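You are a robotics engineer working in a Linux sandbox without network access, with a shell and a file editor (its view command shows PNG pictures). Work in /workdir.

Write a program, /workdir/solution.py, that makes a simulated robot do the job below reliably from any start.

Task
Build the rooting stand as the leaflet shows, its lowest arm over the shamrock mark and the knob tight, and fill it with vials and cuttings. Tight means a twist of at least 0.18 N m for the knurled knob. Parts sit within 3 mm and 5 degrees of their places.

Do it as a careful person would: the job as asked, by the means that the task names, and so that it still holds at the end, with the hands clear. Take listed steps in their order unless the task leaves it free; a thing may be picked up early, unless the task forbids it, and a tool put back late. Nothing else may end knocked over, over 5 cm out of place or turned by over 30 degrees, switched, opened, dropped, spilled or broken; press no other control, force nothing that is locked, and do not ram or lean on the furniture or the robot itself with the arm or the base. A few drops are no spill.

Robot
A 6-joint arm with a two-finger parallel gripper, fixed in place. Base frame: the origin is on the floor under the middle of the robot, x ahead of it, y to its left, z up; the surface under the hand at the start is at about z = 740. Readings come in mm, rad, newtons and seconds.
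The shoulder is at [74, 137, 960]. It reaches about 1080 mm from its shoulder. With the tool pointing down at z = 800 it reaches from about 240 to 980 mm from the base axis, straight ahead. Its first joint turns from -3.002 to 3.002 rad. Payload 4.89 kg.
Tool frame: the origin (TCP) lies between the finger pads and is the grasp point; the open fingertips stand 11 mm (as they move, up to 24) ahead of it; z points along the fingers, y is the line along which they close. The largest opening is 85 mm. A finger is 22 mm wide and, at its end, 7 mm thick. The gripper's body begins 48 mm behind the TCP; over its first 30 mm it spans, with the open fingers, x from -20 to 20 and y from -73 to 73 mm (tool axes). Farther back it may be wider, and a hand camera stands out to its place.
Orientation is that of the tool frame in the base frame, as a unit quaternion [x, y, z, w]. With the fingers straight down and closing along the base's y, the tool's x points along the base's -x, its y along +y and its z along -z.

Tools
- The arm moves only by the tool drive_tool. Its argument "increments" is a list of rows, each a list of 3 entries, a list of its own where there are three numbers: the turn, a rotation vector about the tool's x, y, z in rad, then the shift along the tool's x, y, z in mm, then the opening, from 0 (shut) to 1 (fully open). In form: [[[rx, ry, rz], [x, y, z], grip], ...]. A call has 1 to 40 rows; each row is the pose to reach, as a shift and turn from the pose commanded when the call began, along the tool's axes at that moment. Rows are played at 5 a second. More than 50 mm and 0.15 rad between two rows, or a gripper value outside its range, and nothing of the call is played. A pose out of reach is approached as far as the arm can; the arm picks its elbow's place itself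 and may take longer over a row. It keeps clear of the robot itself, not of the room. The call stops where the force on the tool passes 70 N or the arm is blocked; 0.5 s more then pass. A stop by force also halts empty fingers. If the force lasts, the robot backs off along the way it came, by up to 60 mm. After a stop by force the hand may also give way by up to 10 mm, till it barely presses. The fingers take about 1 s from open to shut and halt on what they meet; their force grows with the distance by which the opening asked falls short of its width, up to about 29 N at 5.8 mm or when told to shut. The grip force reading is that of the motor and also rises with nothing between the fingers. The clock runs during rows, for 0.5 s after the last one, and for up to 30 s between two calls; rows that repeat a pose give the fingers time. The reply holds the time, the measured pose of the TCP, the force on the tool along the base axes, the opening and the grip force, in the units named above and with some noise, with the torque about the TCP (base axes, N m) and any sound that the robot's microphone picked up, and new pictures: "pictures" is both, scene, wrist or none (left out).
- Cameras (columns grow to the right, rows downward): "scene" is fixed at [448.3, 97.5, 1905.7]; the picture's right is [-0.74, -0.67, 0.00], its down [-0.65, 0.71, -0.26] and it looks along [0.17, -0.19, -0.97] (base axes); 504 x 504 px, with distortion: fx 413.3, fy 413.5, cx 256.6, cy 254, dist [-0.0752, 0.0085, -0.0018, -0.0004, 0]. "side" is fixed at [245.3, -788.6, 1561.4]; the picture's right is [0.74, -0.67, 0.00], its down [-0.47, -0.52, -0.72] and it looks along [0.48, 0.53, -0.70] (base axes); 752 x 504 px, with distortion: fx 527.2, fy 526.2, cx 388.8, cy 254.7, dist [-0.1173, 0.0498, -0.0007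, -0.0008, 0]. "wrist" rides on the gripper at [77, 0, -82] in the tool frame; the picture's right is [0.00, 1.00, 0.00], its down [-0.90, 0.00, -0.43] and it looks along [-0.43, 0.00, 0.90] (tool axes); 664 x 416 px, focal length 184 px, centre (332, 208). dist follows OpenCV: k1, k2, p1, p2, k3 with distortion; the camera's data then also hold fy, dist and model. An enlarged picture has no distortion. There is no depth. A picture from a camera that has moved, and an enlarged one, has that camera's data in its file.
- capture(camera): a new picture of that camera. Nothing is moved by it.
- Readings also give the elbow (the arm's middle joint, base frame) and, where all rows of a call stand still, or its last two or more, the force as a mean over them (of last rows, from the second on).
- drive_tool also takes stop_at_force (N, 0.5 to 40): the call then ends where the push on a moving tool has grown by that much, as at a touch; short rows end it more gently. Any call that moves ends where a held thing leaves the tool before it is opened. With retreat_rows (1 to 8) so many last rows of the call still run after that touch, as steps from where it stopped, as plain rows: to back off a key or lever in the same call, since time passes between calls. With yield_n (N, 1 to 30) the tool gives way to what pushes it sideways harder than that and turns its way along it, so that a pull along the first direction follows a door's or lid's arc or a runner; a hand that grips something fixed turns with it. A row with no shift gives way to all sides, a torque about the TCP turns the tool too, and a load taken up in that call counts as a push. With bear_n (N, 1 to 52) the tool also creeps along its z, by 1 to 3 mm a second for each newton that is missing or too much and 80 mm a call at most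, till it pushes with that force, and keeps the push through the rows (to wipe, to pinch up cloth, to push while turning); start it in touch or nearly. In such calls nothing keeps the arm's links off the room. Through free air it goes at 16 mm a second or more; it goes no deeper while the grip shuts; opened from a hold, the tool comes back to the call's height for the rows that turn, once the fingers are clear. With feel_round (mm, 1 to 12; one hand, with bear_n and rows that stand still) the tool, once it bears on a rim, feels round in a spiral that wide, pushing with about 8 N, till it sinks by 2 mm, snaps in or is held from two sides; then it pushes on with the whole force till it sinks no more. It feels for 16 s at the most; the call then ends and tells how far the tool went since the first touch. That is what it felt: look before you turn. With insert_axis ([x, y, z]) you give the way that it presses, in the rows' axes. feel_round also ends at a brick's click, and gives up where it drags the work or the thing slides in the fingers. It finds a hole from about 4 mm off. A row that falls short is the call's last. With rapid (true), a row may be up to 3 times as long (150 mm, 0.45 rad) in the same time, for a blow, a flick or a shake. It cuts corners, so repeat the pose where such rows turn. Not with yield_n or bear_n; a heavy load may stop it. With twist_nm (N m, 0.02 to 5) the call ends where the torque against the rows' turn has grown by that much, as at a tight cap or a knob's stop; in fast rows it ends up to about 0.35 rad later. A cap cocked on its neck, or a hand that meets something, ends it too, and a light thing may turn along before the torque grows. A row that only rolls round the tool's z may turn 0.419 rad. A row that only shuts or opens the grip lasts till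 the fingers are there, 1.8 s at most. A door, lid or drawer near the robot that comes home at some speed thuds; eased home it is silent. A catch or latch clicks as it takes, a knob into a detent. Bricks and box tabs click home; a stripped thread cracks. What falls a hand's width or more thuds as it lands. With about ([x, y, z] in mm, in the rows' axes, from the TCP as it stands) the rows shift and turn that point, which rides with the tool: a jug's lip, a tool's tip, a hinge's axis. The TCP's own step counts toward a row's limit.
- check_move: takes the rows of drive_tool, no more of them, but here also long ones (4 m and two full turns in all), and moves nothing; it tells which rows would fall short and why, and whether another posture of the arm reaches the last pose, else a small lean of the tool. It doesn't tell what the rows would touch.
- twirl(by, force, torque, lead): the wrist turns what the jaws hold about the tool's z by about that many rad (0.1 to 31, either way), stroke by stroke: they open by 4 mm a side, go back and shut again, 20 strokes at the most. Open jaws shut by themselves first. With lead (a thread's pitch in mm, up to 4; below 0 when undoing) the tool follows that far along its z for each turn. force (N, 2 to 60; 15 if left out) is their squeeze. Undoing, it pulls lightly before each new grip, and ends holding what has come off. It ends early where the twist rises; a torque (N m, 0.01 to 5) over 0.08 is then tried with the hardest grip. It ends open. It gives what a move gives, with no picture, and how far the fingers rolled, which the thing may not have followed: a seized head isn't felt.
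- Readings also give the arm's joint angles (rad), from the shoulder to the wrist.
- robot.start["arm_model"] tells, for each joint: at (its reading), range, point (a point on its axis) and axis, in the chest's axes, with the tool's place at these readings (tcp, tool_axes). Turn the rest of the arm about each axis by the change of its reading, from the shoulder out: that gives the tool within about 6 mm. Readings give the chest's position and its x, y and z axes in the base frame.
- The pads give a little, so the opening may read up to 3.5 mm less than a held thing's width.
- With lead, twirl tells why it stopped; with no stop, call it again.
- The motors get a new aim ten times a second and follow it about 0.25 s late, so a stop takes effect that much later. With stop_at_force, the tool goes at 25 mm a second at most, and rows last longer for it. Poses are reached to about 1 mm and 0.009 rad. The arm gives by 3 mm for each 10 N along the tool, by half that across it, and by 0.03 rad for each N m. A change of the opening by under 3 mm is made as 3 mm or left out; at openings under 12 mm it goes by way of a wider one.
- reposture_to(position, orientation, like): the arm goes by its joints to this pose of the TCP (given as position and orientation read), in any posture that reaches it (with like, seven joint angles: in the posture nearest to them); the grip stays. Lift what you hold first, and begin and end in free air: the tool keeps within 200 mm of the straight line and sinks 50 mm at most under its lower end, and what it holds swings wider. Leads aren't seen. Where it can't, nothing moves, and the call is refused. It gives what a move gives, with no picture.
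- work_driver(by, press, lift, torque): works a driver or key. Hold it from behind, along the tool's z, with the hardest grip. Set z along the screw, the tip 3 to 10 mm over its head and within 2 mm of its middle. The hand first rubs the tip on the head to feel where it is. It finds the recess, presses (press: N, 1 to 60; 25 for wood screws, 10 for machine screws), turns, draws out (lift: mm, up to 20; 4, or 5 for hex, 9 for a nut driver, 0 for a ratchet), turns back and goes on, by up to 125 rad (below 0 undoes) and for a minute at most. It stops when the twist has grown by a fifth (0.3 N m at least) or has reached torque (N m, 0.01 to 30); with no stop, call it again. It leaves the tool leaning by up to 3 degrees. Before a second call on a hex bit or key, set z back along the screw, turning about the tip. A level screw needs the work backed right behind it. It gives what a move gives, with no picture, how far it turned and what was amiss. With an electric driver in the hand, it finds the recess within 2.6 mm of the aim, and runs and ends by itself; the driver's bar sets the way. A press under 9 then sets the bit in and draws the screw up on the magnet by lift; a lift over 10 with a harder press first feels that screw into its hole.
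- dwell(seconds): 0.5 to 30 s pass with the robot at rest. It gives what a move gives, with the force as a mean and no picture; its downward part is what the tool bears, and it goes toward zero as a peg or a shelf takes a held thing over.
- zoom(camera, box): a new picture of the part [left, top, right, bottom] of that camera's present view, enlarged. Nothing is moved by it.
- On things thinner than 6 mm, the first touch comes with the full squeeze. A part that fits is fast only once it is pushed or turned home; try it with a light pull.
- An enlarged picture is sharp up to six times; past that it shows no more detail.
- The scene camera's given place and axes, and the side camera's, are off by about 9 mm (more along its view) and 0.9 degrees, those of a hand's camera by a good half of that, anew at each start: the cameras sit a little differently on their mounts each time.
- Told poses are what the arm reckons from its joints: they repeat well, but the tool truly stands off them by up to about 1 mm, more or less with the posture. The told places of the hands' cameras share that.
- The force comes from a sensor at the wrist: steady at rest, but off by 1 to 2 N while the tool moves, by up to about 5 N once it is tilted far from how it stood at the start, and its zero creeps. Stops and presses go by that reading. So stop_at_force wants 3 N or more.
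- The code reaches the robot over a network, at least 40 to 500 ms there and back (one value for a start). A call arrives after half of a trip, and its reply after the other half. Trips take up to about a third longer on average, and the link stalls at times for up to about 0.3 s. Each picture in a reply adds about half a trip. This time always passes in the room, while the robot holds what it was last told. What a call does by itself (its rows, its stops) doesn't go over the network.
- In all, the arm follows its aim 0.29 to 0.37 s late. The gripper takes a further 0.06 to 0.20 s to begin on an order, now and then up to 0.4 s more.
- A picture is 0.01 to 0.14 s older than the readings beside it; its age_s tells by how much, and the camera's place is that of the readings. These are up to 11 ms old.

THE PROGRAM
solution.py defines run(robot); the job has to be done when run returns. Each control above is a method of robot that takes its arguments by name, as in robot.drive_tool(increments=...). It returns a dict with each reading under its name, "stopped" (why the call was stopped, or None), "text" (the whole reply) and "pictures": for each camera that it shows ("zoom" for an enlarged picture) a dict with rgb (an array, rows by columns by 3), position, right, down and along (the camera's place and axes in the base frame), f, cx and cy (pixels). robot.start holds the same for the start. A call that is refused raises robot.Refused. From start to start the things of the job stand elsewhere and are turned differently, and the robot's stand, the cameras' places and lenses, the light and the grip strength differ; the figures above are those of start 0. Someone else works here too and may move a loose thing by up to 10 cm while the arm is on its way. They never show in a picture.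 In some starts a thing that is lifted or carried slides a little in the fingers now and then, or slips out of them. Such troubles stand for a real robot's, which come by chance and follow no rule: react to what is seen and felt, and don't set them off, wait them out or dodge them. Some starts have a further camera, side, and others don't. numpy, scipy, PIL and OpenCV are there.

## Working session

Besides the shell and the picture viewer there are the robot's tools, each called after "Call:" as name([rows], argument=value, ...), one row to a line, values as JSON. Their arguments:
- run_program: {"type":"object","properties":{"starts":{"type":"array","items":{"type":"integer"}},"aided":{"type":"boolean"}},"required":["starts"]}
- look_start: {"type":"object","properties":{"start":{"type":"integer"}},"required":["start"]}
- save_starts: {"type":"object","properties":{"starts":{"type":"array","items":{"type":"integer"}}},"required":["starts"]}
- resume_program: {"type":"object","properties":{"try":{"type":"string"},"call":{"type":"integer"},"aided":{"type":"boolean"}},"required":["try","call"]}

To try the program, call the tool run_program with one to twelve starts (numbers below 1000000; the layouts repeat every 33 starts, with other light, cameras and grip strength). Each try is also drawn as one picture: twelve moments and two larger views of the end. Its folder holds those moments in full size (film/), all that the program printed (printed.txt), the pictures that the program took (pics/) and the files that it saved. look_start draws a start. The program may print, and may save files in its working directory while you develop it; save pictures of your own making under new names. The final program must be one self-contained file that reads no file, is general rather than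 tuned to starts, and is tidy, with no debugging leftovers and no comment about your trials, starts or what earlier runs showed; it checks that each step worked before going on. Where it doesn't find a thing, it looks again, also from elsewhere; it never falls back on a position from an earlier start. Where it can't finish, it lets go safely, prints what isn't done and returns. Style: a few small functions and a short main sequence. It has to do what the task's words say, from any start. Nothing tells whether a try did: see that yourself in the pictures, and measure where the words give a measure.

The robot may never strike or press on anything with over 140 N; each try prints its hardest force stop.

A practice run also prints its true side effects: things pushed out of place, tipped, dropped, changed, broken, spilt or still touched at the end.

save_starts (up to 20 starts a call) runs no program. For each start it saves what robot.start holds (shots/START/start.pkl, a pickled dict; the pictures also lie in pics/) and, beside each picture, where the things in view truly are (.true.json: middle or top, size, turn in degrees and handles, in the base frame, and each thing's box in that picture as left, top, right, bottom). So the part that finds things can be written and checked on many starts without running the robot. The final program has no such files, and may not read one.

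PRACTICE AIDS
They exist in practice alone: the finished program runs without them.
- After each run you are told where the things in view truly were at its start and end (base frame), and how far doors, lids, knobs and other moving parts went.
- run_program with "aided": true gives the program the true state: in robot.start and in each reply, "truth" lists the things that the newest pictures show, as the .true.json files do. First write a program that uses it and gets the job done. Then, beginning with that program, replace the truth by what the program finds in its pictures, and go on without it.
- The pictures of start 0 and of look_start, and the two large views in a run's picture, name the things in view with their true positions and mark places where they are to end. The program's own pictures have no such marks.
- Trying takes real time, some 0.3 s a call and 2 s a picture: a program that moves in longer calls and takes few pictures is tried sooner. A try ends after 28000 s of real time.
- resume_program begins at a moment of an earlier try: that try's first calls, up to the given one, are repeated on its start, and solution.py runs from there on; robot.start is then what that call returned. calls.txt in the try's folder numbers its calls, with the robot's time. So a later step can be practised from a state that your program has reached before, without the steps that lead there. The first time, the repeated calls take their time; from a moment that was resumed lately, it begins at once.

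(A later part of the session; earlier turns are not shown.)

```bash
cd /workdir && cat dev/p8_act.py dev/p9_job.py dev/main.py; cat dev/t12.py dev/t5.py dev/rp.py
```

```text
# ---------------------------------------------------------------- handling things

TIGHT = 0.18    # N m
PITCH = 2.0


def home_in(bench, thing, grip, hold):
    """Brings the open hand in front of a loose thing, measuring its pose on the way."""
    hand, before, views = bench.hand, thing.middle, []
    options = [(raised(backed(thing.pose @ grip, BACK + back) @ shift(0, side), rise), abs(abs(side) - 50) / 2 - rise / 3)
               for rise, back in ((80, 0), (50, 40), (0, 80), (0, 40)) for side in (-90, -50, -15, 15, 50, 90)]
    hover = bench.vantage(options, thing.cloud[::10], 20, set(bench.things) - {thing})
    near = [other for other in bench.loose if other.kind not in CUTTINGS and norm(other.middle - before) < 120]
    for stop, radius, reaches in ((hover, 120, (6, 3, 1)), (None, thing.shape.radius + 10, (4, 2, 1))):
        bench.travel(backed(thing.pose @ grip) if stop is None else stop)
        views.append(hand.shoot(thing.middle, radius))
        fit(thing, views, slack_of(thing.kind), bench.things, reaches)
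        trace("homing", thing.support, support(thing, views[-1], bench.things), thing.middle - before, [other.kind for other in near if not bench.is_there(other, views[-1:])])  # dev
        if (support(thing, views[-1], bench.things) < 0.3 or norm(thing.middle - before) > 8
                or not all(bench.is_there(other, views[-1:]) for other in near)):
            bench.rescan(before)
            raise Setback("things are not where they were")
        if np.isinf(pick_costs(bench, bench.room(without=thing), hold, thing.pose @ grip[None], -0.7)):
            raise Setback("the grip is not free after all")


def take(bench, thing, grip, hold, firmer):
    """Grips a loose thing and lifts it."""
    hand = bench.hand
    bench.failed.append(thing.pose @ grip)
    hand.opening = hold.opening
    home_in(bench, thing, grip, hold)
    tool = thing.pose @ grip
    hand.move(backed(tool, 30))
    hand.feel(tool, 4, 5)
    if norm(hand.pose[:3, 3] - tool[:3, 3]) < 3:
        hand.set_fingers(hold.shut - firmer)
    if not -5.5 < hand.width - hold.width < (30 if hold.askew else 3):
        hand.set_fingers(hold.opening)
        hand.move(backed(hand.pose), step=10)
        bench.rescan(thing.middle)
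        raise Setback("the grip missed")
    bench.loose.remove(thing)
    hand.load = Thing(thing.kind, inv(hand.pose) @ thing.pose)
    if hold.askew:
        middle = shift(grip[0, 3])
        hand.load.pose = hand.load.pose @ middle @ turn("z", (bearing(grip[:2, 1]) % 180) - 90) @ inv(middle)
    hand.feel(raised(hand.pose, BACK), 5, 12)
    hand.measure_load()
    bench.failed.pop()


def fetch(bench, step, firmer):
    """Takes up a thing for a step, or else one that lies in its way."""
    wanted = [thing for thing in bench.loose if thing.kind == step.kind]
    direct = ((wanted, hold, None if hold.askew else step) for hold in holds_for(step.kind))
    aside = (([other], HOLDS[other.kind], None) for other in bench.neighbours(wanted))
    for things, hold, purpose in itertools.chain(direct, aside):
        _, thing, frame, grip = choose_pick(bench, things, hold, purpose)
        if thing is not None:
            thing.pose, step.tries = frame, 2 if purpose else 0
            return take(bench, thing, grip, hold, firmer)
    bench.survey()
    raise Setback("none is to be seen or reached")


def let_go(hand):
    if hand.load:
        hand.unload()
    hand.set_fingers(hand.opening)
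    hand.move(backed(hand.pose), step=10)


def put_down(bench):
    """Lays the held thing on a free spot within easy reach."""
    hand, room, kind = bench.hand, bench.room(), bench.hand.load.kind
    clear = room.tree.query(bench.spots)[0]
    spots = bench.spots[np.argsort(abs(norm(bench.spots - hand.arm.shoulder, axis=1) - 600) - 2 * np.minimum(clear, 130))]
    frames, costs = [], []
    for (k, tilt), drop in itertools.product(enumerate(RESTS.get(kind, (83,))), (0, 4, 8)):
        spins = HOLDS[kind].spins if tilt % 180 else np.eye(4)[None]
        frames.append(pairs(pairs(shift(*spots[:40:8].T), turn("z", np.arange(0, 360, 30))),
                            raised(resting(kind, tilt), drop) @ spins))
        costs += [3 * k + drop] * len(frames[-1])
    frames = np.vstack(frames)
    costs = costs + pick_costs(bench, room, HOLDS[kind], frames @ inv(hand.load.pose))
    trace("put down", kind, frames[costs.argmin()][:3, 3], costs.min())  # dev
    if np.isinf(costs.min()):
        raise Setback("there is no way to put it down")
    tool = frames[costs.argmin()] @ inv(hand.load.pose)
    bench.travel(raised(tool, BACK))
    hand.feel(raised(tool, -12), 3, 4)
    let_go(hand)


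def seating(bench, step):
    """The best tool pose that puts the held thing on its seat, or None."""
    tools = step.target @ HOLDS[step.kind].spins @ inv(bench.hand.load.pose)
    turning = 3 - (tools[:, :3, :3] * bench.hand.pose[:3, :3]).sum((1, 2))
    costs = place_costs(bench, bench.room(), step, tools, -1.9) + 0.1 * turning
    return tools[costs.argmin()] if np.isfinite(costs.min()) else None


def line_up(bench, step, tool):
    """Carries the held thing over its seat and measures both."""
    hand, foot, host = bench.hand, bench.stand[0], step.host.thing
    rise = max(part.cloud[:, 2].max() for part in bench.stand) + 20 - Thing(step.kind, step.target).cloud[:, 2].min()
    if rise > step.way + 35 and bench.first_free([raised(tool, rise)]) is not None:
        bench.travel(raised(tool, rise))
        bench.check_stand([hand.shoot(foot.middle, 130)])
    entry, sides = apply(step.target, circle(12, step.way + SHAPES[step.kind].low[2])), []
    for side in (-45, 45):
        options = [(raised(tool, step.way + up) @ shift(0, side, -back), abs(up - 20) + back)
                   for up in (-10, 20, 45, 70, 110) for back in (20, 60, 100)]
        sides.append(bench.vantage(options, entry, 15))
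    sides = [pose for pose in sides if pose is not None] or [raised(tool, step.way + 30)]
    views = bench.visit(sides, entry.mean(0) - 30 * UP, 75, True)
    bench.check_stand(views)
    bench.refit_stand(views)
    if host is not foot:
        before = host.pose  # dev
        fit(host, views, (1.5, 1.5, 0.5, 0.5, 0.5, 1.5), bench.screens, (3, 2, 1))
        trace("host", host.support, unscrew(inv(before) @ host.pose)[:3], np.degrees(unscrew(inv(before) @ host.pose)[3:]))  # dev
    hand.measure_load(views)


def slide_home(hand, tool, way):
    """Lowers the held thing to the pose that seats it, giving way to what it rubs on; tells whether it got there."""
    idle, aside, delicate = hand.force, np.zeros(3), hand.load.kind in CUTTINGS
    for force in (3.5, 3.5) if delicate else (5, 5, 7, 9, 11):
        height = hand.pose[2, 3] - tool[2, 3]
        stops = [(way + 4, 5), (max(min(height, way - 26), 6), 2), (6, 5), (1.7 if delicate else -2.5, 1.2)]
        path = [hand.pose]
        for end, pace in stops:
            if end < height:
                path += line(path[-1], shift(*aside) @ raised(tool, end), pace)
        hand.play(path[1:], stop_at_force=force)
        trace("slid", hand.pose[:3, 3] - tool[:3, 3], hand.force - idle)  # dev
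        if hand.pose[2, 3] - tool[2, 3] < (4 if delicate else 2):
            return True
        aside = (hand.pose[:3, 3] - tool[:3, 3] + 0.15 * (hand.force - idle)) * (1, 1, 0)
        hand.play([shift(*aside) @ raised(tool, hand.pose[2, 3] - tool[2, 3] + 1)] * 2)
    return hand.pose[2, 3] - tool[2, 3] < 4


def tighten(hand):
    """Turns the seated knob on, with a push that keeps the foot from turning along; returns the twist reached."""
    hand.move(hand.pose @ turn("z", -70))
    twists = [hand.twist]
    hand.set_fingers(HOLDS["knob"].shut)
    while len(twists) < 17 and twists[-1] - twists[0] < TIGHT + 0.08:
        hand.drive(np.outer((0.025, 0.05, 0.075, 0.075), np.eye(6)[5]), bear_n=8)
        twists.append(hand.twist)
    trace("tighten", twists, hand.force, hand.squeeze, hand.pose[:3, 3])  # dev
    print("twist", round(max(twists) - twists[0], 2), len(twists))  # dev
    hand.set_fingers(HOLDS["knob"].opening)
    return max(twists) - twists[0]


def screw_home(hand, tool, way):
    """Sets the knob on the stud and turns it until it is tight; tells whether it got on."""
    hand.feel(raised(tool, way + 4), 4, 4)
    hand.feel(raised(tool, way - 8), 1, 4)
    if hand.pose[2, 3] - tool[2, 3] > way + 4:
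        return False
    hand.unload()
    for _ in range(8):
        reply = hand.note(hand.robot.twirl(by=31, force=20, torque=0.08, lead=PITCH))
        trace("twirl", reply["text"].split("chest axes")[-1][50:].replace("\n", " | "), hand.pose[:3, 3] - tool[:3, 3])  # dev
        if reply["stopped"] and tighten(hand) > TIGHT + 0.04:
            return True
        if hand.pose[2, 3] < tool[2, 3] - 1:
            hand.move(raised(hand.pose, tool[2, 3] + 3 - hand.pose[2, 3]))
    let_go(hand)
    raise Unfinished("the knob does not get tight")


def deliver(bench, step):
    """Puts the held thing on its seat, or else down on the table for another grip."""
    hand, tool = bench.hand, seating(bench, step) if step.tries else None
    if tool is not None:
        line_up(bench, step, tool)
        tool = seating(bench, step)
    if tool is None:
        return put_down(bench)
    step.tries -= 1
    bench.travel(raised(tool, step.way + 22))
    if not (screw_home if step.kind == "knob" else slide_home)(hand, tool, step.way):
        bench.failed.append(tool)
        hand.feel(raised(hand.pose, step.way + 25 - (hand.pose[2, 3] - tool[2, 3])), 5, 15)
        if not step.tries:
            bench.find_stand()
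        raise Setback("it did not go home")
    let_go(hand)


def is_seated(bench, step, views):
    """Whether the views show the step's thing at its seat."""
    thing = fit(Thing(step.kind, step.target), views, (1.5, 1.5, 2, 3, 3, 3), bench.things, (4, 2, 1))
    off = unscrew(inv(step.target) @ thing.pose)
    trace("seated", step.kind, len(views), thing.support, off[:3], np.degrees(off[3:]))  # dev
    return thing.support > 0.35 and norm(off[:3]) < 4


def account_for(bench, step):
    """Finds the thing that has left the fingers: on its seat, or else on the table."""
    hand, seated = bench.hand, Thing(step.kind, step.target)
    aim = seated.middle, seated.shape.radius + 20
    if norm((hand.lost.middle - seated.middle)[:2]) < 25:
        if is_seated(bench, step, [hand.shoot(*aim)]):
            step.thing = seated
        else:
            bench.stand.append(seated)
            try:
                views = bench.round_views(seated.middle, 240, 70, 4)
            finally:
                bench.stand.remove(seated)
            step.thing = seated if is_seated(bench, step, views) else None
    if step.thing:
        bench.stand.append(seated)
    else:
        bench.rescan(hand.lost.middle)
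    hand.lost = None


def do_step(bench, step):
    hand, trouble = bench.hand, "no grip suits its seat"
    for attempt in range(12):
        trace("STEP", len(bench.stand) - 1, step.kind, attempt)  # dev
        try:
            if not hand.load and not hand.lost:
                fetch(bench, step, 0.15 * attempt)
            if hand.load:
                deliver(bench, step)
            account_for(bench, step)
        except Setback as setback:
            trouble = setback
            trace("SETBACK", trouble)  # dev
            print(len(bench.stand) - 1, step.kind, trouble)  # dev
        if step.thing:
            return
    raise Unfinished(f"{step.kind}: {trouble}")


# ---------------------------------------------------------------- the job

# From the foot up: each part, the height of its seat over the table, and its turn from the shamrock.
STACK = (("collar", 26, 0), ("sleeve", 38, 0), ("arm", 78, 0), ("spacer", 90, 0), ("arm", 106, 90),
         ("spacer", 118, 0), ("arm", 134, 180), ("spacer", 146, 0), ("arm", 162, 270), ("washer", 174, 0),
         ("knob", 183, 0))


def leaflet_steps(foot):
    """The stack from the foot up, then a vial in each arm, then a cutting in each vial."""
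    base = Step("foot", None, None, 0)
    base.thing = foot
    stack = [Step(kind, base, shift(z=height) @ turn("z", yaw), foot.shape.high[2] - height) for kind, height, yaw in STACK]
    vials = [Step("vial", arm, shift(75, 0, -48), 60) for arm in stack if arm.kind == "arm"]
    return stack + vials + [Step(kind, vial, shift(z=72), 33) for kind, vial in zip(CUTTINGS * 2, vials)]


def explore(bench):
    """Maps the table and returns the foot."""
    for _ in range(4):
        try:
            bench.get_bearings()
            return bench.stand[0]
        except Setback as setback:
            trouble = setback
            trace("SETBACK", trouble)  # dev
    raise Unfinished(trouble)


def review(bench, steps):
    """Looks the filled stand over, and does again whatever is no longer in place."""
    views = bench.round_views(bench.stand[0].middle + 40 * UP, 330, 160)
    bench.refit_stand(views)
    for step in steps[len(STACK):]:
        if not is_seated(bench, step, views):
            bench.stand.remove(step.thing)
            bench.hand.lost, step.thing = step.thing, None
            do_step(bench, step)


def withdraw(bench):
    """Lays down what is held and takes the hand clear of the table."""
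    with contextlib.suppress(Setback):
        if bench.hand.load:
            put_down(bench)
    with contextlib.suppress(Setback):
        if bench.hand.load:
            let_go(bench.hand)
        bench.travel(bench.polar(bench.facing, 480, 420) @ pointing(180, 0))


def run(robot):
    global _BENCH  # dev
    bench, steps = Bench(Hand(robot)), []
    _BENCH = bench  # dev
    try:
        steps = leaflet_steps(explore(bench))
        for step in steps:
            do_step(bench, step)
        review(bench, steps)
        print("The stand is built and filled.")
    except (Unfinished, Setback, robot.Refused) as reason:
        missing = ", ".join(step.kind for step in steps if not step.thing) or "the check of the stand"
        print(f"Stopped, as {reason}. Not done: {missing if steps else 'the whole job'}.")
    withdraw(bench)
exec(open('dev/t5.py').read())
R=records(27,13); b=fake_bench(27,13); r=R[-1]; h=b.hand; h.pose=r['tool']; h.width=r['width']; h.load=Thing(*r['load']); h.opening=24.7
np.set_printoptions(precision=1,suppress=True)
print(h.pose, h.arm.joints(h.pose), h.arm.low, h.arm.high, b.room().gaps(h.pose[None],h.span,h.load))
for dz in (0,10,30,60,100,150):
    print(dz,[h.arm.joints(shift(*dz*UP+s*(h.arm.shoulder-h.pose[:3,3])*(1,1,0))@h.pose) for s in (0,.05,.1)])
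g=np.stack(grid(np.arange(-15,0,30), np.arange(538,550,30), [740.]), -1); b.spots=g
real=b.room().route
def travel(pose):
    room=b.room(); print('end',pose,h.arm.joints(pose),room.gaps(pose[None],h.span,h.load))
    path=room.swing(h.pose,pose,10); print(room.gaps(path,h.span,h.load)[0])
    print(room.route(h.pose,pose,h.span,h.load,900)); raise SystemExit
b.travel=travel; put_down(b)
exec(open('dev/rp.py').read())
class FakeRobot: pass
def fake_bench(run,s,rec=-1):
    R=records(run,s); rb=FakeRobot(); rb.start=start_of(s); b=Bench(Hand(rb)); st=R[rec]['state']
    b.level=st['level']; b.stand,b.loose,b.boards=(things(st,(k,)) for k in ('stand','loose','boards'))
    for t in b.things: t.support=.8
    return b
STACK=[("collar",26,0),("sleeve",38,0),("arm",78,0),("spacer",90,0),("arm",106,90),("spacer",118,0),("arm",134,180),("spacer",146,0),("arm",162,270),("washer",174,0),("knob",183,0)]
def mksteps(foot):
    base=Step('foot',None,None,0); base.thing=foot
    st=[Step(k,base,shift(z=h)@turn('z',y),195.5-h) for k,h,y in STACK]
    vi=[Step('vial',a,shift(75,0,-48),60) for a in st if a.kind=='arm']
    return st+vi+[Step(k,v,shift(z=72),33) for k,v in zip(CUTTINGS*2,vi)]
if len(sys.argv)>1 and sys.argv[0].endswith('t5.py'):
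  print({k:len(h.grips) for k,h in HOLDS.items()})
  for a in sys.argv[1:]:
    run,s=map(int,a.split(':')); b=fake_bench(run,s); out=[]; t0=time.time()
    for step in mksteps(b.stand[0]):
        log=[]; trace=lambda *a: log.append(a)
        c,t,fr,gr=choose_pick(b,step)
        if t is None: out.append(step.kind+':none'+str([(int(norm(t.middle[:2]-(60,0))),int((bearing(t.pose[:3,0 if t.kind=='arm' else 2])-bearing(t.middle-(60,0,0))+180)%360-180)) for t in b.loose if t.kind==step.kind])); step.thing=Thing(step.kind,step.target); continue
        l=log[-1]
        c>5 and out.append('%s%d %.1f/%.1f t%d r%d'%(step.kind,len(b.stand),c,l[8],l[10],norm(t.middle[:2]-(60,0))))
        b.loose.remove(t); step.thing=Thing(step.kind,step.target); b.stand.append(step.thing)
    print(s,'%ds'%(time.time()-t0),' | '.join(out),flush=True)
import glob, os
def trace(*a): pass
def keep(*a): pass
for f in sorted(glob.glob('dev/p[1-9]_*.py'))+['dev/dbg.py']: exec(compile(open(f).read(),f,'exec'))
def records(run,s):
    R=[]
    with open(f'runs/{run:03d}_start{s}/views.pkl','rb') as f:
        while True:
            try: R.append(pickle.load(f))
            except EOFError: return R
def mkview(r,cam):
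    p=dict(r['pic']); p['rgb']=cv2.imdecode(p['rgb'],1); return View(p,cam,r['tool'],r['width'])
def start_of(s): return pickle.load(open(f'shots/{s if s<20 else 0}/start.pkl','rb'))
def load(run,s):
    R=records(run,s); cam=Camera(); cam.mount,cam.grey=R[-1]['mount'],R[-1]['grey']
    return R,cam,[mkview(r,cam) for r in R]
def things(st,keys=('stand','loose','boards')): return [Thing(k,p) for key in keys for k,p in st[key]]
def truth(s):
    T={}
    for f in glob.glob(f'shots/{s%33}/pics/*.true.json'):
        for t in json.load(open(f))['things']: T[(t['name'],round(t['centre'][0]/10),round(t['centre'][1]/10))]=t
    return list(T.values())
```

```bash
cd /workdir && cat dev/p2_shapes.py dev/p3_see.py
```

```text
# ---------------------------------------------------------------- the things

def circle(radius, z, x=0.0, first=0, last=360):
    angle = np.radians(np.arange(first, last + 1e-6, 10))
    return np.c_[x + radius * np.cos(angle), radius * np.sin(angle), np.full(len(angle), z)]


def oblong(half_x, half_y, z):
    return np.array([[1, 1, 0], [-1, 1, 0], [-1, -1, 0], [1, -1, 0], [1, 1, 0]]) * [half_x, half_y, 0] + [0.0, 0.0, z]


def lathe(*profile):
    return [circle(radius, z) for radius, z in profile]


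def along(loop, spacing):
    """Evenly spaced points on a closed loop, and the loop's direction at each."""
    sides = np.diff(loop, axis=0)
    ends = np.cumsum(norm(sides, axis=1))
    count = int(np.clip(ends[-1] / spacing, 8, 120))
    way = (np.arange(count) + 0.5) * ends[-1] / count
    k = np.searchsorted(ends, way)
    heading = sides[k] / norm(sides[k], axis=1, keepdims=True)
    return loop[k + 1] - heading * (ends[k] - way)[:, None], heading


class Solid:
    """A convex piece of a thing, in one colour; a crisp one has a true outline."""

    def __init__(self, colour, loops, crisp=True):
        self.colour, self.crisp, self.corners = colour, crisp, np.vstack(loops)
        self.faces = np.unique(ConvexHull(self.corners).equations.round(4), axis=0)
        self.low, self.high = self.corners.min(0), self.corners.max(0)

    def depth(self, points):
        """How far inside the points lie; negative outside."""
        return -(points @ self.faces[:, :3].T + self.faces[:, 3]).max(-1)

    def crossing(self, eye, points, margin):
        """Where the rays from eye enter the solid, 1 being at the points; infinite for a miss."""
        rate = (points - eye) @ self.faces[:, :3].T
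        with np.errstate(divide="ignore", invalid="ignore"):
            reach = (margin - self.faces[:, :3] @ eye - self.faces[:, 3]) / rate
        enter, leave = np.where(rate < 0, reach, 0).max(1), np.where(rate >= 0, reach, np.inf).min(1)
        return np.where(enter < leave, enter, np.inf)

    def filling(self, spacing):
        """Points spread through the solid and over its surface."""
        steps = np.maximum(np.ceil((self.high - self.low) / spacing).astype(int), 1) + 1
        points = np.stack(grid(*map(np.linspace, self.low, self.high, steps)), -1)
        points = points[self.depth(points) > -0.7 * spacing]
        for _ in range(3):
            beyond = points @ self.faces[:, :3].T + self.faces[:, 3]
            points = points - np.maximum(beyond.max(1), 0)[:, None] * self.faces[beyond.argmax(1), :3]
        return points


class Shape:
    """Solids and holes in a thing's own frame: z up, the origin under its middle."""

    def __init__(self, solids, holes=(), spacing=3.0):
        self.solids, self.holes, self.colour = solids, holes, solids[0].colour
        self.cloud = np.vstack([solid.filling(spacing) for solid in solids])
        self.low, self.high = self.cloud.min(0), self.cloud.max(0)
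        self.middle, self.radius = (self.low + self.high) / 2, norm(self.high - self.low) / 2


def ring(colour, bore, *profile):
    return Shape([Solid(colour, lathe(*profile))], [lathe((bore, 1), (bore, profile[-1][1] - 1))])


def cutting(colour):
    return Shape([Solid("oak", lathe((13, 0), (13, 13.5))), Solid("oak", lathe((7, -11), (9.2, 0))),
                  Solid("stem", lathe((2, -33), (2, -11))),
                  Solid(colour, lathe((3, 14), (20, 40), (22, 58), (10, 68)), crisp=False)])


def arm_outline(z):
    return np.vstack([circle(17.7, z, 75, -90, 90), oblong(17.5, 17.9, z)[1:3]])


def shamrock_leaf(direction):
    lobes = [circle(3.8, z, 11.7) + [0, y, 0] for y in (-3.7, 3.7) for z in (26, 26.1)] + [[[2, 0, 26]]]
    return Solid("green", [apply(shift(49) @ turn("z", direction), np.vstack(lobes))])


SHAPES = {
    "foot": Shape([Solid("marble", lathe((75, 0), (75, 23), (72, 26))),
                   Solid("post", [oblong(6, 6, 26), oblong(6, 6, 175.5), oblong(4, 4, 181.5)]),
                   Solid("post", lathe((4, 181.5), (4, 194.5), (3, 195.5))),
                   *map(shamrock_leaf, (68, 180, -68))], spacing=4.0),
    "collar": ring("brass", 9.7, (22, 0), (22, 6.5), (19, 9.5), (15, 11.3), (10, 12)),
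    "washer": ring("brass", 9.6, (14.7, 0), (15.7, 1), (15.7, 8), (14.7, 9)),
    "sleeve": ring("green", 9, (13, 0), (14, 1), (14, 39), (13, 40)),
    "spacer": ring("green", 9, (13, 0), (14, 1), (14, 15), (13, 16)),
    "knob": Shape([Solid("green", lathe((15.3, 0), (15.3, 17), (11, 21), (4, 22)))]),
    "arm": Shape([Solid("oak", [arm_outline(0), arm_outline(12)])],
                 [[oblong(6.5, 6.5, 0.5), oblong(6.5, 6.5, 11.5)], [circle(12.7, 0.5, 75), circle(12.7, 11.5, 75)]]),
    "vial": Shape([Solid("blue", lathe((15, 60), (15, 72))), Solid("blue", lathe((10.3, 0), (13, 60)))]),
    "spider": cutting("leaf"),
    "purple": cutting("purple"),
    "tall rack": Shape([Solid("wood", [oblong(130, 28, 0), oblong(130, 28, 42)])], spacing=5.0),
    "low rack": Shape([Solid("wood", [oblong(117.5, 28, 0), oblong(117.5, 28, 32)])], spacing=5.0),
    "leaflet": Shape([Solid("paper", [apply(turn("y", -30) @ shift(z=148.5) @ turn("y", 90), oblong(148.5, 210, z))
                                      for z in (0, -3)])], spacing=8.0),
}
CUTTINGS = ("spider", "purple")


class Thing:
    def __init__(self, kind, pose):
        self.kind, self.shape, self.pose, self.support = kind, SHAPES[kind], pose, 0.0

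    @property
    def middle(self):
        return apply(self.pose, self.shape.middle)[0]

    @property
    def cloud(self):
        return apply(self.pose, self.shape.cloud)

    def depth(self, points):
        """How far inside the thing's main solid the points lie."""
        return self.shape.solids[0].depth(apply(inv(self.pose), points))


# ---------------------------------------------------------------- seeing

# Hue, its tolerance and the least saturation, all measured against the table's grey.
COLOURS = {"brass": (-78, 13, 0.30), "post": (-62, 34, 0.13), "wood": (-55, 17, 0.16), "oak": (-57, 15, 0.16),
           "green": (-150, 28, 0.13), "blue": (137, 35, 0.13), "leaf": (-110, 25, 0.20), "stem": (-102, 30, 0.14),
           "purple": (48, 42, 0.12)}
# The least lightness of what has no colour.
WHITES = {"table": -0.8, "paper": 0.05, "marble": 0.2}


def ramp(value, middle, width):
    return np.clip((value - middle) / width + 0.5, 0, 1)


def tint(rgb):
    level = np.log(rgb + np.float32(4))
    return np.stack([level[..., 0] - level[..., 1], level[..., 2] - level[..., 1], level[..., 1]], -1)


class Camera:
    """The hand camera's place on the tool, and how it sees the table's grey."""

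    def __init__(self):
        self.mount = shift(76.7, 0, -81.6) @ turn("y", -25.5) @ turn("z", 90)
        self.grey = np.array([0.0, 0.0, 4.8])


class View:
    """A picture with the tool's pose and the fingers' opening at that moment."""

    def __init__(self, picture, camera, tool, width):
        self.rgb = cv2.GaussianBlur(picture["rgb"], (0, 0), 0.9)
        self.focal, self.centre = picture["f"], np.array([picture["cx"], picture["cy"]])
        self.camera, self.tool, self.gripper = camera, tool, gripper_solids(width)

    @property
    def pose(self):
        return self.tool @ self.camera.mount

    def project(self, points):
        """Pixels and depths of points."""
        local = (points - self.pose[:3, 3]) @ self.pose[:3, :3]
        depth = np.maximum(local[..., 2], 1)
        return self.focal * local[..., :2] / depth[..., None] + self.centre + PIXEL_ORIGIN, depth

    def shows(self, points):
        """Which points lie in the picture and clear of the gripper."""
        pixels, depth = self.project(points)
        shown = (depth > 20) & ((pixels > 4) & (pixels < np.subtract(self.rgb.shape[1::-1], 5))).all(-1)
        for solid in self.gripper:
            corners = self.project(apply(self.tool, solid.corners))[0]
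            sides = ConvexHull(corners).equations
            shown[shown] = (pixels[shown] @ sides[:, :2].T + sides[:, 2]).max(-1) > 0
        return shown

    def sample(self, points):
        pixels = self.project(points)[0].astype(np.float32)
        return cv2.remap(self.rgb, pixels, None, cv2.INTER_LINEAR, borderMode=cv2.BORDER_REPLICATE).astype(np.float32)

    def likeness(self, rgb, colour):
        """From 0 to 1: how well pixels match a named colour."""
        red, blue, light = np.moveaxis(tint(rgb) - self.camera.grey, -1, 0)
        saturation = np.hypot(red, blue)
        if colour in WHITES:
            return ramp(-saturation, -0.17, 0.1) * ramp(light, WHITES[colour], 0.3)
        hue, tolerance, least = COLOURS[colour]
        off = (np.degrees(np.arctan2(blue, red)) - hue + 180) % 360 - 180
        like = ramp(saturation, least, 0.8 * least) * ramp(-abs(off), -tolerance, 0.6 * tolerance)
        return like * (0.5 + 0.5 * ramp(light / 0.2 - off / 6, -0.5, 1.2)) if colour == "oak" else like


PIXEL_ORIGIN = -0.5


def fingertip(width):
    """How far the fingertips stand ahead of the TCP."""
    return np.sqrt(57.15 ** 2 - (width / 2 - 5.1) ** 2) - 32.6


def gripper_solids(width):
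    """The two fingers and the palm."""
    tip = fingertip(width)
    return [Solid("", [oblong(13, 5, tip + 2) + [0, side * (width / 2 + 4.2), 0],
                       oblong(15, 10, tip - 45) + [0, side * (width / 2 + 9.2), 0],
                       oblong(22, 25, -60) + [0, side * (width / 4 + 36), 0]])
            for side in (-1, 1)] + [Solid("", [oblong(22, 45, -46), oblong(30, 45, -80)])]


def contours(shape, eye):
    """Loops that bound a shape seen from eye: each piece's points, outward normals and solid."""
    towards = shape.middle - eye
    across = np.linalg.svd(towards[None])[2][1:]
    pieces = []
    for solid in shape.solids:
        if solid.crisp:
            rays = solid.corners - eye
            flat = rays @ across.T / np.maximum(rays @ towards, 1)[:, None] * 1e5
            hull = cv2.convexHull(flat.astype(np.float32), returnPoints=False)[:, 0]
            pieces.append((solid.corners[np.r_[hull, hull[0]]], solid, None))
    for near, far in shape.holes:
        pieces += [(near, shape.solids[0], far), (far, shape.solids[0], near)]
    for loop, solid, other in pieces:
        points, heading = along(loop, 2.0)
        normals = np.cross(heading, points - eye)
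        normals /= np.maximum(norm(normals, axis=1, keepdims=True), 1e-6)
        outward = np.sign(((points - loop.mean(0)) * normals).sum(1, keepdims=True))
        normals *= outward if other is None else -outward
        keep = abs((heading * (points - eye)).sum(1)) < 0.97 * norm(points - eye, axis=1)
        if solid.colour == "marble":
            keep &= points[:, 2] > 22
        if other is not None:
            through = eye + (points - eye) * (other[0, 2] - eye[2]) / (points[:, 2:] - eye[2])
            keep &= np.array([cv2.pointPolygonTest(other[:, :2].astype(np.float32), p, True) > -0.05
                              for p in through[:, :2]])
        for piece in shape.solids:
            if piece is not solid:
                alike = piece.colour == solid.colour
                keep &= piece.crossing(eye, points, 0.5 if alike else -0.1) > (1e6 if alike else 1)
        yield points[keep], normals[keep], solid


def unhidden(view, points, others):
    """Which points no other thing hides."""
    eye, clear = view.pose[:3, 3], view.shows(points)
    for other in others:
        rays, towards = points[clear] - eye, other.middle - eye
        near = clear.copy()
        near[clear] = (rays @ towards) ** 2 > (towards @ towards - other.shape.radius ** 2) * (rays ** 2).sum(1)
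        if near.any():
            local = apply(inv(other.pose), np.vstack([eye, points[near]]))
            clear[near] = np.min([solid.crossing(local[0], local[1:], 0.7) for solid in other.shape.solids], 0) > 1
    return clear


def find_edges(view, points, normals, colour, reach):
    """How far out along the normals the colour ends, how sure that is, and a pixel's size."""
    pixel = view.project(points)[1] / view.focal
    step = np.maximum(reach / 9, 0.8 * pixel)
    offsets = np.arange(-13, 14) * step[:, None]
    rgb = view.sample(points[:, None] + offsets[..., None] * normals[:, None])
    like = view.likeness(rgb, colour)
    slope = norm(rgb[:, 4:-2] - rgb[:, 2:-4], axis=-1)
    inside, outside = np.maximum(like[:, :-6], like[:, 1:-5]), np.minimum(like[:, 6:], like[:, 5:-1])
    gate = inside * (1 - (0.85 if colour in ("wood", *WHITES) else 1) * outside)
    window = np.exp(-0.5 * (offsets[:, 3:-3] / np.maximum(reach, 2.5 * pixel)[:, None]) ** 2)
    rows, best = np.arange(len(points)), (np.sqrt(slope) * gate * window)[:, 1:-1].argmax(1) + 1
    before, at, after = (slope[rows, best + k] for k in (-1, 0, 1))
    fraction = np.clip(0.5 * (after - before) / np.maximum(2 * at - before - after, 1e-3), -0.7, 0.7)
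    return (best - 10 + fraction) * step, ramp(gate[rows, best], 0.25, 0.5) * ramp(at, 5, 6), pixel


def measure(thing, view, others, reach):
    """The thing's expected outline in a view against the picture: points, normals, offsets, sureness, pixel size."""
    found = [np.zeros((0, 9))]
    if view.project(thing.middle)[1] > 20:
        for points, normals, solid in contours(thing.shape, apply(inv(thing.pose), view.pose[:3, 3])[0]):
            points, normals = apply(thing.pose, points), normals @ thing.pose[:3, :3].T
            seen = unhidden(view, points, others)
            if seen.any():
                edges = find_edges(view, points[seen], normals[seen], solid.colour, reach)
                found.append(np.column_stack([points[seen], normals[seen], *edges]))
    found = np.vstack(found)
    return found[:, :3], found[:, 3:6], *found[:, 6:].T


def leverage(frame, points, normals):
    """How far small shifts and turns about a frame's axes move points along their normals."""
    normals = normals @ frame[:3, :3]
    return np.c_[normals, np.cross(apply(inv(frame), points), normals)]


def solve(rows, offsets, sure, pixel, reach, slack, moved):
    """Robust least squares for the step that explains the offsets, held back by slack."""
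    noise, step = 4 * np.hypot(0.5 * pixel, 0.1), np.zeros(len(slack))
    for scale in (0.7, 0.35, 0.2):
        misfit = (offsets - rows @ step) / np.maximum(scale * reach, 0.35 * noise)
        weighted = rows.T * sure / (1 + misfit ** 2) ** 2 / noise ** 2
        step = np.linalg.solve(weighted @ rows + np.diag(slack ** -2), weighted @ offsets - moved / slack ** 2)
    return step


def agreement(offsets, sure, pixel):
    return (sure * np.exp(-0.5 * (offsets / np.hypot(pixel, 0.5)) ** 2)).sum() / max(len(sure), 25)


def support(thing, view, others):
    """From 0 to 1: how well one view shows a thing where it is thought to be."""
    return agreement(*measure(thing, view, [other for other in others if other is not thing], 1.5)[2:])


def fit(thing, views, slack, others=(), reaches=(8, 4, 2, 1), riders=(), held=False):
    """Moves a thing, and what rides on it, until the outlines match the views; the match is its support.

    slack tells how freely it may shift (mm) and turn (degrees) about its middle, along the base's axes.
    For a held thing these are the tool's axes, and its pose is the one in the last view.
    """
    slack, moved, group = np.r_[slack[:3], np.radians(slack[3:])], np.zeros(6), (thing, *riders)
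    for reach in (*reaches, reaches[-1]):
        frame, found = shift(*thing.middle), []
        if held:
            frame[:3, :3] = views[-1].tool[:3, :3]
        for view, part in itertools.product(views, group):
            carry = view.tool @ inv(views[-1].tool) if held else np.eye(4)
            screens = [other for other in dict.fromkeys((*others, *group)) if other is not part]
            points, normals, *edges = measure(Thing(part.kind, carry @ part.pose), view, screens, reach)
            found.append(np.column_stack([leverage(carry @ frame, points, normals), *edges]))
        found = np.vstack(found)
        step = solve(found[:, :6], *found[:, 6:].T, reach, slack, moved)
        moved += step
        for part in group:
            part.pose = frame @ screw(step) @ inv(frame) @ part.pose
    thing.support = agreement(*found[:, 6:].T)
    return thing


def calibrate(camera, foot, views):
    """Finds the camera's true place on the tool together with the foot's pose."""
    slack, moved = np.r_[[8] * 3, [0.02] * 3, 30, 30, 3, 1e-4, 1e-4, 0.5], np.zeros(12)
    for reach in (16, 12, 8, 5, 3, 2, 1, 1):
        found = []
        for view in views:
            points, normals, *edges = measure(foot, view, (), reach)
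            found.append(np.column_stack([-leverage(view.pose, points, normals),
                                          leverage(foot.pose, points, normals), *edges]))
        found = np.vstack(found)
        step = solve(found[:, :12], *found[:, 12:].T, reach, slack, moved)
        camera.mount, foot.pose, moved = camera.mount @ screw(step[:6]), foot.pose @ screw(step[6:]), moved + step
    foot.support = agreement(*found[:, 12:].T)
```

```bash
cd /workdir && cat dev/p4_find.py; for s in 3 12 13 8 15; do echo == $s; grep -v "view " runs/032_start$s/trace.txt | grep -B8 -m1 "no free way" | cut -c1-260; done
```

```text
# ---------------------------------------------------------------- finding things

# The ways in which each kind can rest on a table, as tilts of its axis.
RESTS = {"foot": (0,), "tall rack": (0,), "low rack": (0,), "arm": (0,), "collar": (0, 180), "washer": (0,), "sleeve": (0, 90),
         "spacer": (0, 90), "knob": (0, 90, 180), "vial": (0, 87)}
ON_TABLE = (15, 15, 0.3, 0.3, 0.3, 15)
CELL = 3.0


def vote(views, points, colour, screens=()):
    """The share of the views that show a colour at the points."""
    total, count = np.zeros((2, *points.shape[:-1]), np.float32)
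    for view in views:
        shown = unhidden(view, points, screens)
        if shown.any():
            total[shown] += view.likeness(view.sample(points)[shown], colour)
            count += shown
    return total / np.maximum(count, min(2, len(views)))


class Patch:
    """A square of the table's plane as some views show it."""

    def __init__(self, views, centre, radius, level, screens=()):
        steps = np.arange(-radius, radius, CELL)
        self.views, self.level, self.screens = views, level, screens
        self.points = np.stack(np.broadcast_arrays(centre[0] + steps, centre[1] + steps[:, None], level), -1)
        self.grey = vote(views, self.points, "table", screens)
        self.table = ndimage.uniform_filter(self.grey, int(150 / CELL)) > 0.2

    def votes(self, colour, height):
        return vote(self.views, self.points + height * UP, colour, self.screens)

    def peaks(self, answers, least):
        """Places on the table where a stack of answers peaks, each with the layer that peaks there."""
        best = answers.max(0) * self.table
        tops = np.argwhere((best == ndimage.maximum_filter(best, int(33 / CELL))) & (best > least))
        return [(self.points[i, j], answers[:, i, j].argmax()) for i, j in tops[np.argsort(-best[tuple(tops.T)])[:10]]]


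def stencil(points):
    """A filter that answers to a patch with this outline."""
    half = int(abs(points[:, :2]).max() / CELL) + 4
    patch = np.zeros((2 * half + 1,) * 2, np.uint8)
    cv2.fillConvexPoly(patch, cv2.convexHull(np.round(points[:, :2] / CELL + half).astype(np.int32)), 1)
    border = cv2.dilate(patch, np.ones((5, 5), np.uint8)) - patch
    return patch / patch.sum() - border / border.sum()


def resting(kind, tilt):
    """The pose of a thing that rests at a tilt with its middle over the origin; leaves give way."""
    shape = SHAPES[kind]
    pose = turn("y", tilt) @ shift(*-shape.middle)
    return shift(z=-min(apply(pose, solid.corners)[:, 2].min() for solid in shape.solids if solid.crisp)) @ pose


def guess_resting(kind, patch):
    """Rough poses for things of a kind that rest on the table."""
    shape = SHAPES[kind]
    for tilt in RESTS[kind]:
        rest = resting(kind, tilt)
        body = apply(rest, shape.solids[0].corners if tilt % 180 == 0 else shape.cloud)
        votes = patch.votes(shape.colour, 0.8 * body[:, 2].max())
        yaws = range(0, 180, 10) if shape.high[0] > 80 or tilt % 180 else [0]
        answers = np.array([cv2.filter2D(votes, -1, stencil(apply(turn("z", yaw), body))) for yaw in yaws])
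        for place, k in patch.peaks(answers, 0.3):
            for spin in (0, 180) if kind == "arm" or (tilt % 180 and kind in ("vial", "knob")) else (0,):
                yield Thing(kind, shift(*place) @ turn("z", yaws[k] + spin) @ rest)


def guess_cuttings(kind, patch):
    """Rough poses for cuttings in any position: leaves first, then the cork and stem that go with them."""
    colour, heights, views = SHAPES[kind].solids[-1].colour, range(12, 110, 16), patch.views
    votes = np.array([patch.votes(colour, height) ** 2 for height in heights])
    answers = ndimage.gaussian_filter(votes, (0, 2, 2)) - ndimage.gaussian_filter(votes, (0, 8, 8))
    yaw, tilt = np.array([(yaw, tilt) for tilt in range(0, 121, 8)
                          for yaw in np.linspace(0, 360, 1 + int(45 * np.sin(np.radians(tilt))), endpoint=False)]).T
    turns = turn("z", yaw) @ turn("y", tilt)
    cork = np.vstack([circle(9, -3)[:-1:6], circle(9, 3)[3::6], np.outer([-12, 0], UP)])
    stem, leaves = np.outer(np.arange(-36, -19, 4), UP), np.outer(np.arange(18, 50, 4), UP)
    for place, k in patch.peaks(answers, 0.12):
        poses = np.vstack([shift(*place + heights[k] * UP) @ turns @ shift(z=-way) for way in (24, 32, 40, 48)])
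        poses = poses[poses[:, 2, 3] > patch.level + 8]
        for _ in range(2):
            corks = vote(views, apply(poses, cork), "oak", patch.screens).mean(1)
            scores = (corks ** 2 + 0.4 * vote(views, apply(poses, stem), "stem", patch.screens).mean(1)
                      + 0.4 * vote(views, apply(poses, leaves), colour, patch.screens).mean(1))
            best = poses[scores.argmax()]
            near = turns[turns[:, :3, 2] @ best[:3, 2] > 0.9]
            poses = np.vstack([shift(*best[:3, 3] + offset) @ near for offset in itertools.product((-4, 0, 4), repeat=3)])
        yield Thing(kind, best @ shift(z=-7))


def landmarks(views):
    """Places of the features that two views have in common."""
    sift, marks, found = cv2.SIFT_create(1500, contrastThreshold=0.02), [], [np.zeros((0, 3))]
    for view in views:
        keys, codes = sift.detectAndCompute(cv2.cvtColor(view.rgb, cv2.COLOR_RGB2GRAY), None)
        if len(keys) > 2:
            rays = np.insert((cv2.KeyPoint_convert(keys) - view.centre - PIXEL_ORIGIN) / view.focal, 2, 1, axis=1)
            marks.append((view.pose[:3, 3], rays @ view.pose[:3, :3].T / norm(rays, axis=1, keepdims=True), codes))
    for (eye, rays, codes), (other_eye, other_rays, other_codes) in itertools.combinations(marks, 2):
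        pairs = [(a.queryIdx, a.trainIdx) for a, b in cv2.BFMatcher().knnMatch(codes, other_codes, 2)
                 if a.distance < 0.8 * b.distance]
        first, second = np.array(pairs, int).reshape(-1, 2).T
        across, between = np.cross(rays[first], other_rays[second]), other_eye - eye
        sine = norm(across, axis=1) + 1e-9
        way = (np.cross(between, other_rays[second]) * across).sum(1) / sine ** 2
        meet = (sine > 0.15) & (abs(across @ between) < 2 * sine) & (way > 100)
        found.append((eye + rays[first] * way[:, None])[meet])
    return np.vstack(found)


def find_leaflet(views, level):
    """The leaning board that carries most of the features above the table, or None."""
    points, best = landmarks(views) - level * UP, np.zeros((0, 3))
    points = points[(points[:, 2] > 30) & (points[:, 2] < 260)]
    for yaw in range(360):
        lean = turn("z", yaw) @ turn("y", -30)
        local = points @ lean[:3, :3]
        for axis, extent in ((0, 8), (1, 390)) if len(local) else ():
            local = local[np.argsort(local[:, axis])]
            ends = np.searchsorted(local[:, axis], local[:, axis] + extent)
            first = (ends - np.arange(len(ends))).argmax()
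            local = local[first:ends[first]]
        if len(local) > len(best):
            best, facing = local, yaw
    if len(best) < 20:
        return None
    place = shift(np.median(best[:, 0]) / np.cos(np.radians(30)), np.percentile(best[:, 1], (1, 99)).mean(), level)
    return fit(Thing("leaflet", turn("z", facing) @ place), views, (2, 30, 0.3, 0.3, 0.3, 1), reaches=(30, 20, 10))


def find_foot(patch, stand=()):
    """The foot's best match on a patch; stand is the foot as last seen, with the parts on it."""
    marks = [("green", [solid.corners.mean(0) for solid in SHAPES["foot"].solids[-3:]])]
    marks += [("oak", apply(inv(stand[0].pose) @ part.pose, np.outer((30, 40, 50), (1, 0, 0)) + 12 * UP))
              for part in stand if part.kind == "arm"]
    feet = []
    for foot in guess_resting("foot", patch):
        poses = foot.pose @ turn("z", np.arange(0, 360, 3))
        scores = sum(vote(patch.views, apply(poses, np.array(points)), colour).mean(1) for colour, points in marks)
        foot.pose = poses[scores.argmax()]
        riders = [Thing(part.kind, foot.pose @ inv(stand[0].pose) @ part.pose) for part in stand[1:]]
        feet.append(fit(foot, patch.views, ON_TABLE, patch.screens, (12, 8, 4, 2, 1), riders))
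    return max(feet, key=lambda foot: foot.support, default=None)


def slack_of(kind):
    return ON_TABLE if kind in RESTS else (8, 8, 8, 15, 15, 15)


def clash(thing, other):
    """Whether two things would take up the same room."""
    if norm(thing.middle - other.middle) > thing.shape.radius + other.shape.radius:
        return False
    for first, second in ((thing, other), (other, thing)):
        corners = first.shape.solids[0].corners
        if (second.depth(apply(first.pose, (corners + corners.mean(0)) / 2)) > 0.5).mean() > 0.15:
            return True
    return False


def detect(kinds, patch, known):
    """The things of these kinds on a patch that are not known yet, the best matches first."""
    guesses = []
    for kind in kinds:
        for thing in (guess_resting if kind in RESTS else guess_cuttings)(kind, patch):
            if not any(clash(thing, other) for other in known):
                guesses.append(fit(thing, patch.views, slack_of(kind), known, reaches=(10, 5, 2, 1)))
    found = []
    for thing in sorted(guesses, key=lambda guess: 0.12 * (guess.pose[2, 2] < -0.9) - guess.support):
        if thing.support > 0.45 and not any(clash(thing, other) for other in (*known, *found)):
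            found.append(thing)
    return found
== 3
1835   play 3 [806.10 547.50 800.50] miss [0.04, -0.55, -0.69] [0.07, 0.36, 0.36] F [-1.2, -1.6, 1.4] T [0.07 -0.11 -0.07] w 40.10 0.00 t 1208.00  
1836   play 8 5 [804.20 565.60 775.30] miss [-0.06, 0.87, 0.36] [-0.03, -0.32, 0.04] F [-0.8, -1.7, 0.9] T [0.13 -0.07 -0.03] w 40.10 0.10 t 1210.70  
1838   play 3 [804.20 565.50 775.30] miss [-0.08, 0.01, -0.06] [0.08, 0.07, 0.02] F [-1.1, -1.7, 1.1] T [0.12 -0.09 -0.04] w 26.00 4.20 t 1212.70 stopped in row 3: the held thing left the tool; the commanded pose is now the measured one 
1839   play 3 [804.20 565.60 775.30] miss [0.08, -0.01, 0.06] [0.0, -0.0, 0.0] F [-0.9, -1.7, 1.2] T [0.11 -0.08 -0.03] w 24.90 1.10 t 1214.30  
1840   play 3 [804.20 565.60 775.30] miss [-0.0, 0.0, 0.0] [0.0, -0.0, 0.0] F [-1.1, -1.5, 1.0] T [0.10 -0.10 -0.04] w 24.90 1.60 t 1215.90  
1842   play 9 12 [803.90 565.70 820.70] miss [0.26, -0.37, -0.23] [-0.0, -0.0, 0.0] F [-1.2, -1.5, 1.3] T [0.07 -0.10 -0.07] w 24.90 1.00 t 1218.70  
1843 load 0.82 0.82 [0.22, 0.5, 1.55] [0.28, -0.75, -0.53]
1844 put down spider [258.92, 503.07, 754.07] 0.00
1844 SETBACK there is no free way
== 12
1687 homing 0.87 0.90 [-0.06, 0.07, -0.7] []
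1688   play 4 [910.90 -62.40 800.10] miss [0.04, -0.54, -0.58] [-0.12, -0.05, -0.24] F [1.2, -0.4, 3.6] T [-0.26 0.11 0.03] w 39.60 0.10 t 972.70  
1689   play 8 5 [908.10 -46.40 773.80] miss [0.38, 0.26, 0.31] [0.24, 0.07, 0.02] F [1.3, -0.5, 3.6] T [-0.24 0.12 0.04] w 39.60 0.10 t 975.00  
1690   play 3 [908.10 -46.40 773.90] miss [0.05, -0.01, -0.09] [0.0, 0.0, -0.0] F [1.6, -0.5, 3.8] T [-0.24 0.17 0.07] w 25.20 0.60 t 976.80  
1691   play 3 [908.10 -46.40 773.90] miss [-0.0, 0.0, 0.0] [0.0, 0.0, -0.0] F [1.3, -0.5, 3.8] T [-0.24 0.13 0.05] w 25.20 1.40 t 978.10  
1693   play 9 12 [908.30 -46.30 818.80] miss [0.04, 0.21, 0.11] [0.0, 0.0, 0.0] F [1.5, 0.2, 2.9] T [-0.28 0.15 0.08] w 25.20 1.40 t 980.70  
1693 load 0.88 0.88 [0.64, -0.2, 1.46] [-0.09, 1.23, 0.18]
1694 put down spider [462.46, 401.54, 753.44] 0.00
1694 SETBACK there is no free way
== 13
1699   play 6 [525.30 446.60 811.10] miss [-0.2, -0.03, 0.43] [-0.02, -0.08, 0.16] F [-2.1, 0.6, -0.5] T [-0.06 -0.21 -0.08] w 40.30 0.10 t 1020.90  
1700 homing 0.86 0.91 [1.34, 0.13, 0.73] []
1701   play 3 [518.00 445.50 799.20] miss [0.21, 0.18, -0.76] [0.09, 0.18, -0.04] F [-2.3, 0.9, -0.3] T [-0.11 -0.24 -0.05] w 40.30 0.00 t 1022.40  
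1702   play 8 5 [506.00 451.60 770.90] miss [-0.49, -0.23, 0.57] [0.05, -0.34, 0.36] F [-2.2, 0.8, -0.6] T [-0.09 -0.21 -0.07] w 40.30 0.00 t 1024.80  
1703   play 3 [506.00 451.50 771.00] miss [0.06, -0.07, -0.11] [-0.0, 0.0, -0.0] F [-2.3, 0.9, -0.3] T [-0.11 -0.24 -0.08] w 25.00 0.40 t 1026.50  
1704   play 3 [506.00 451.50 771.00] miss [-0.0, 0.0, 0.0] [-0.0, 0.0, -0.0] F [-2.3, 0.9, -0.5] T [-0.10 -0.23 -0.08] w 25.00 0.80 t 1027.90  
1706   play 9 12 [506.00 451.50 816.30] miss [0.11, 0.08, -0.27] [0.16, -0.11, -0.09] F [-2.7, 1.4, -1.5] T [-0.14 -0.22 -0.07] w 25.00 0.80 t 1030.40  
1706 load 0.92 0.92 [-0.2, 0.05, -0.02] [-0.04, -0.01, 0.07]
1708 SETBACK there is no free way
== 8
1714   play 3 [447.70 194.20 799.40] miss [0.57, -1.03, -0.72] [-0.21, -0.08, -0.28] F [-1.1, -0.1, -0.1] T [0.01 -0.14 0.05] w 39.60 0.00 t 1076.60  
1715   play 8 5 [463.30 186.90 773.30] miss [-0.14, 0.64, 0.5] [0.08, 0.03, 0.43] F [-1.8, 0.5, 2.0] T [-0.04 -0.13 0.03] w 39.60 0.10 t 1079.30 stopped in row 8: the force on the tool changed by as much as was asked; the commanded pose now lies on the row's l
1716   play 3 [463.20 186.90 773.20] miss [-0.09, -0.1, 0.04] [0.0, 0.0, 0.0] F [-1.2, 0.2, 0.3] T [-0.02 -0.12 0.04] w 25.50 1.20 t 1081.00  
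1717   play 3 [463.30 186.90 773.20] miss [0.07, 0.05, 0.05] [0.0, 0.0, 0.0] F [-1.3, 0.3, 0.3] T [-0.03 -0.13 0.03] w 25.20 0.90 t 1082.30  
1725   play 10 12 [463.00 186.70 818.00] miss [-0.39, -0.11, 0.06] [0.0, 0.0, 0.0] F [-1.7, 0.1, 0.0] T [-0.02 -0.20 0.04] w 24.90 0.00 t 1084.90 stopped in row 10: the held thing left the tool; the commanded pose is now the measured one 
1727 load 0.01 0.38 [5.42, -0.02, 4.11] [-0.13, 23.26, 0.02]
1728   play 1 12 [463.00 186.70 818.00] miss [-0.39, -0.11, 0.06] [-0.0, -0.0, 0.0] F [-1.7, 0.4, -0.1] T [-0.04 -0.20 0.03] w 24.90 0.10 t 1086.20  
1728 load 0.00 0.43 [3.67, 0.74, 5.29] [-1.63, 6.12, -0.75]
1729 SETBACK there is no free way
== 15
1924   play 6 [761.90 74.40 812.10] miss [0.15, -0.21, -0.27] [-0.12, 0.04, 0.17] F [0.2, 0.2, 0.5] T [0.02 0.02 0.04] w 40.50 0.10 t 1314.50  
1925 homing 0.88 0.86 [0.12, -0.62, -2.02] []
1925   play 3 [761.20 76.40 797.50] miss [-0.35, 0.45, 0.16] [-0.22, 0.1, 0.0] F [-0.2, 0.2, 0.8] T [0.00 -0.06 0.04] w 40.50 0.10 t 1316.10  
1926   play 8 5 [752.50 78.90 768.80] miss [0.14, -0.22, 0.24] [0.12, -0.02, 0.04] F [-0.3, 0.2, 2.0] T [0.06 -0.08 0.03] w 40.50 0.10 t 1318.40  
1927   play 3 [752.50 78.90 768.80] miss [0.0, 0.0, 0.0] [0.0, 0.0, -0.0] F [-0.1, -0.2, 1.1] T [0.06 -0.06 0.03] w 24.90 1.00 t 1320.20  
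1928   play 3 [752.50 78.90 768.80] miss [0.0, 0.0, 0.0] [0.0, 0.0, -0.0] F [-0.2, -0.2, 1.1] T [0.08 -0.08 0.01] w 24.90 0.50 t 1321.50  
1930   play 10 12 [752.50 79.00 814.20] miss [0.15, -0.07, -0.38] [-0.0, 0.0, 0.0] F [-0.2, 0.4, 0.2] T [-0.01 -0.04 0.03] w 24.90 0.70 t 1324.30  
1931 load 0.80 0.80 [0.31, -0.56, 0.37] [0.01, 0.19, 0.7]
1932 SETBACK there is no free way
```

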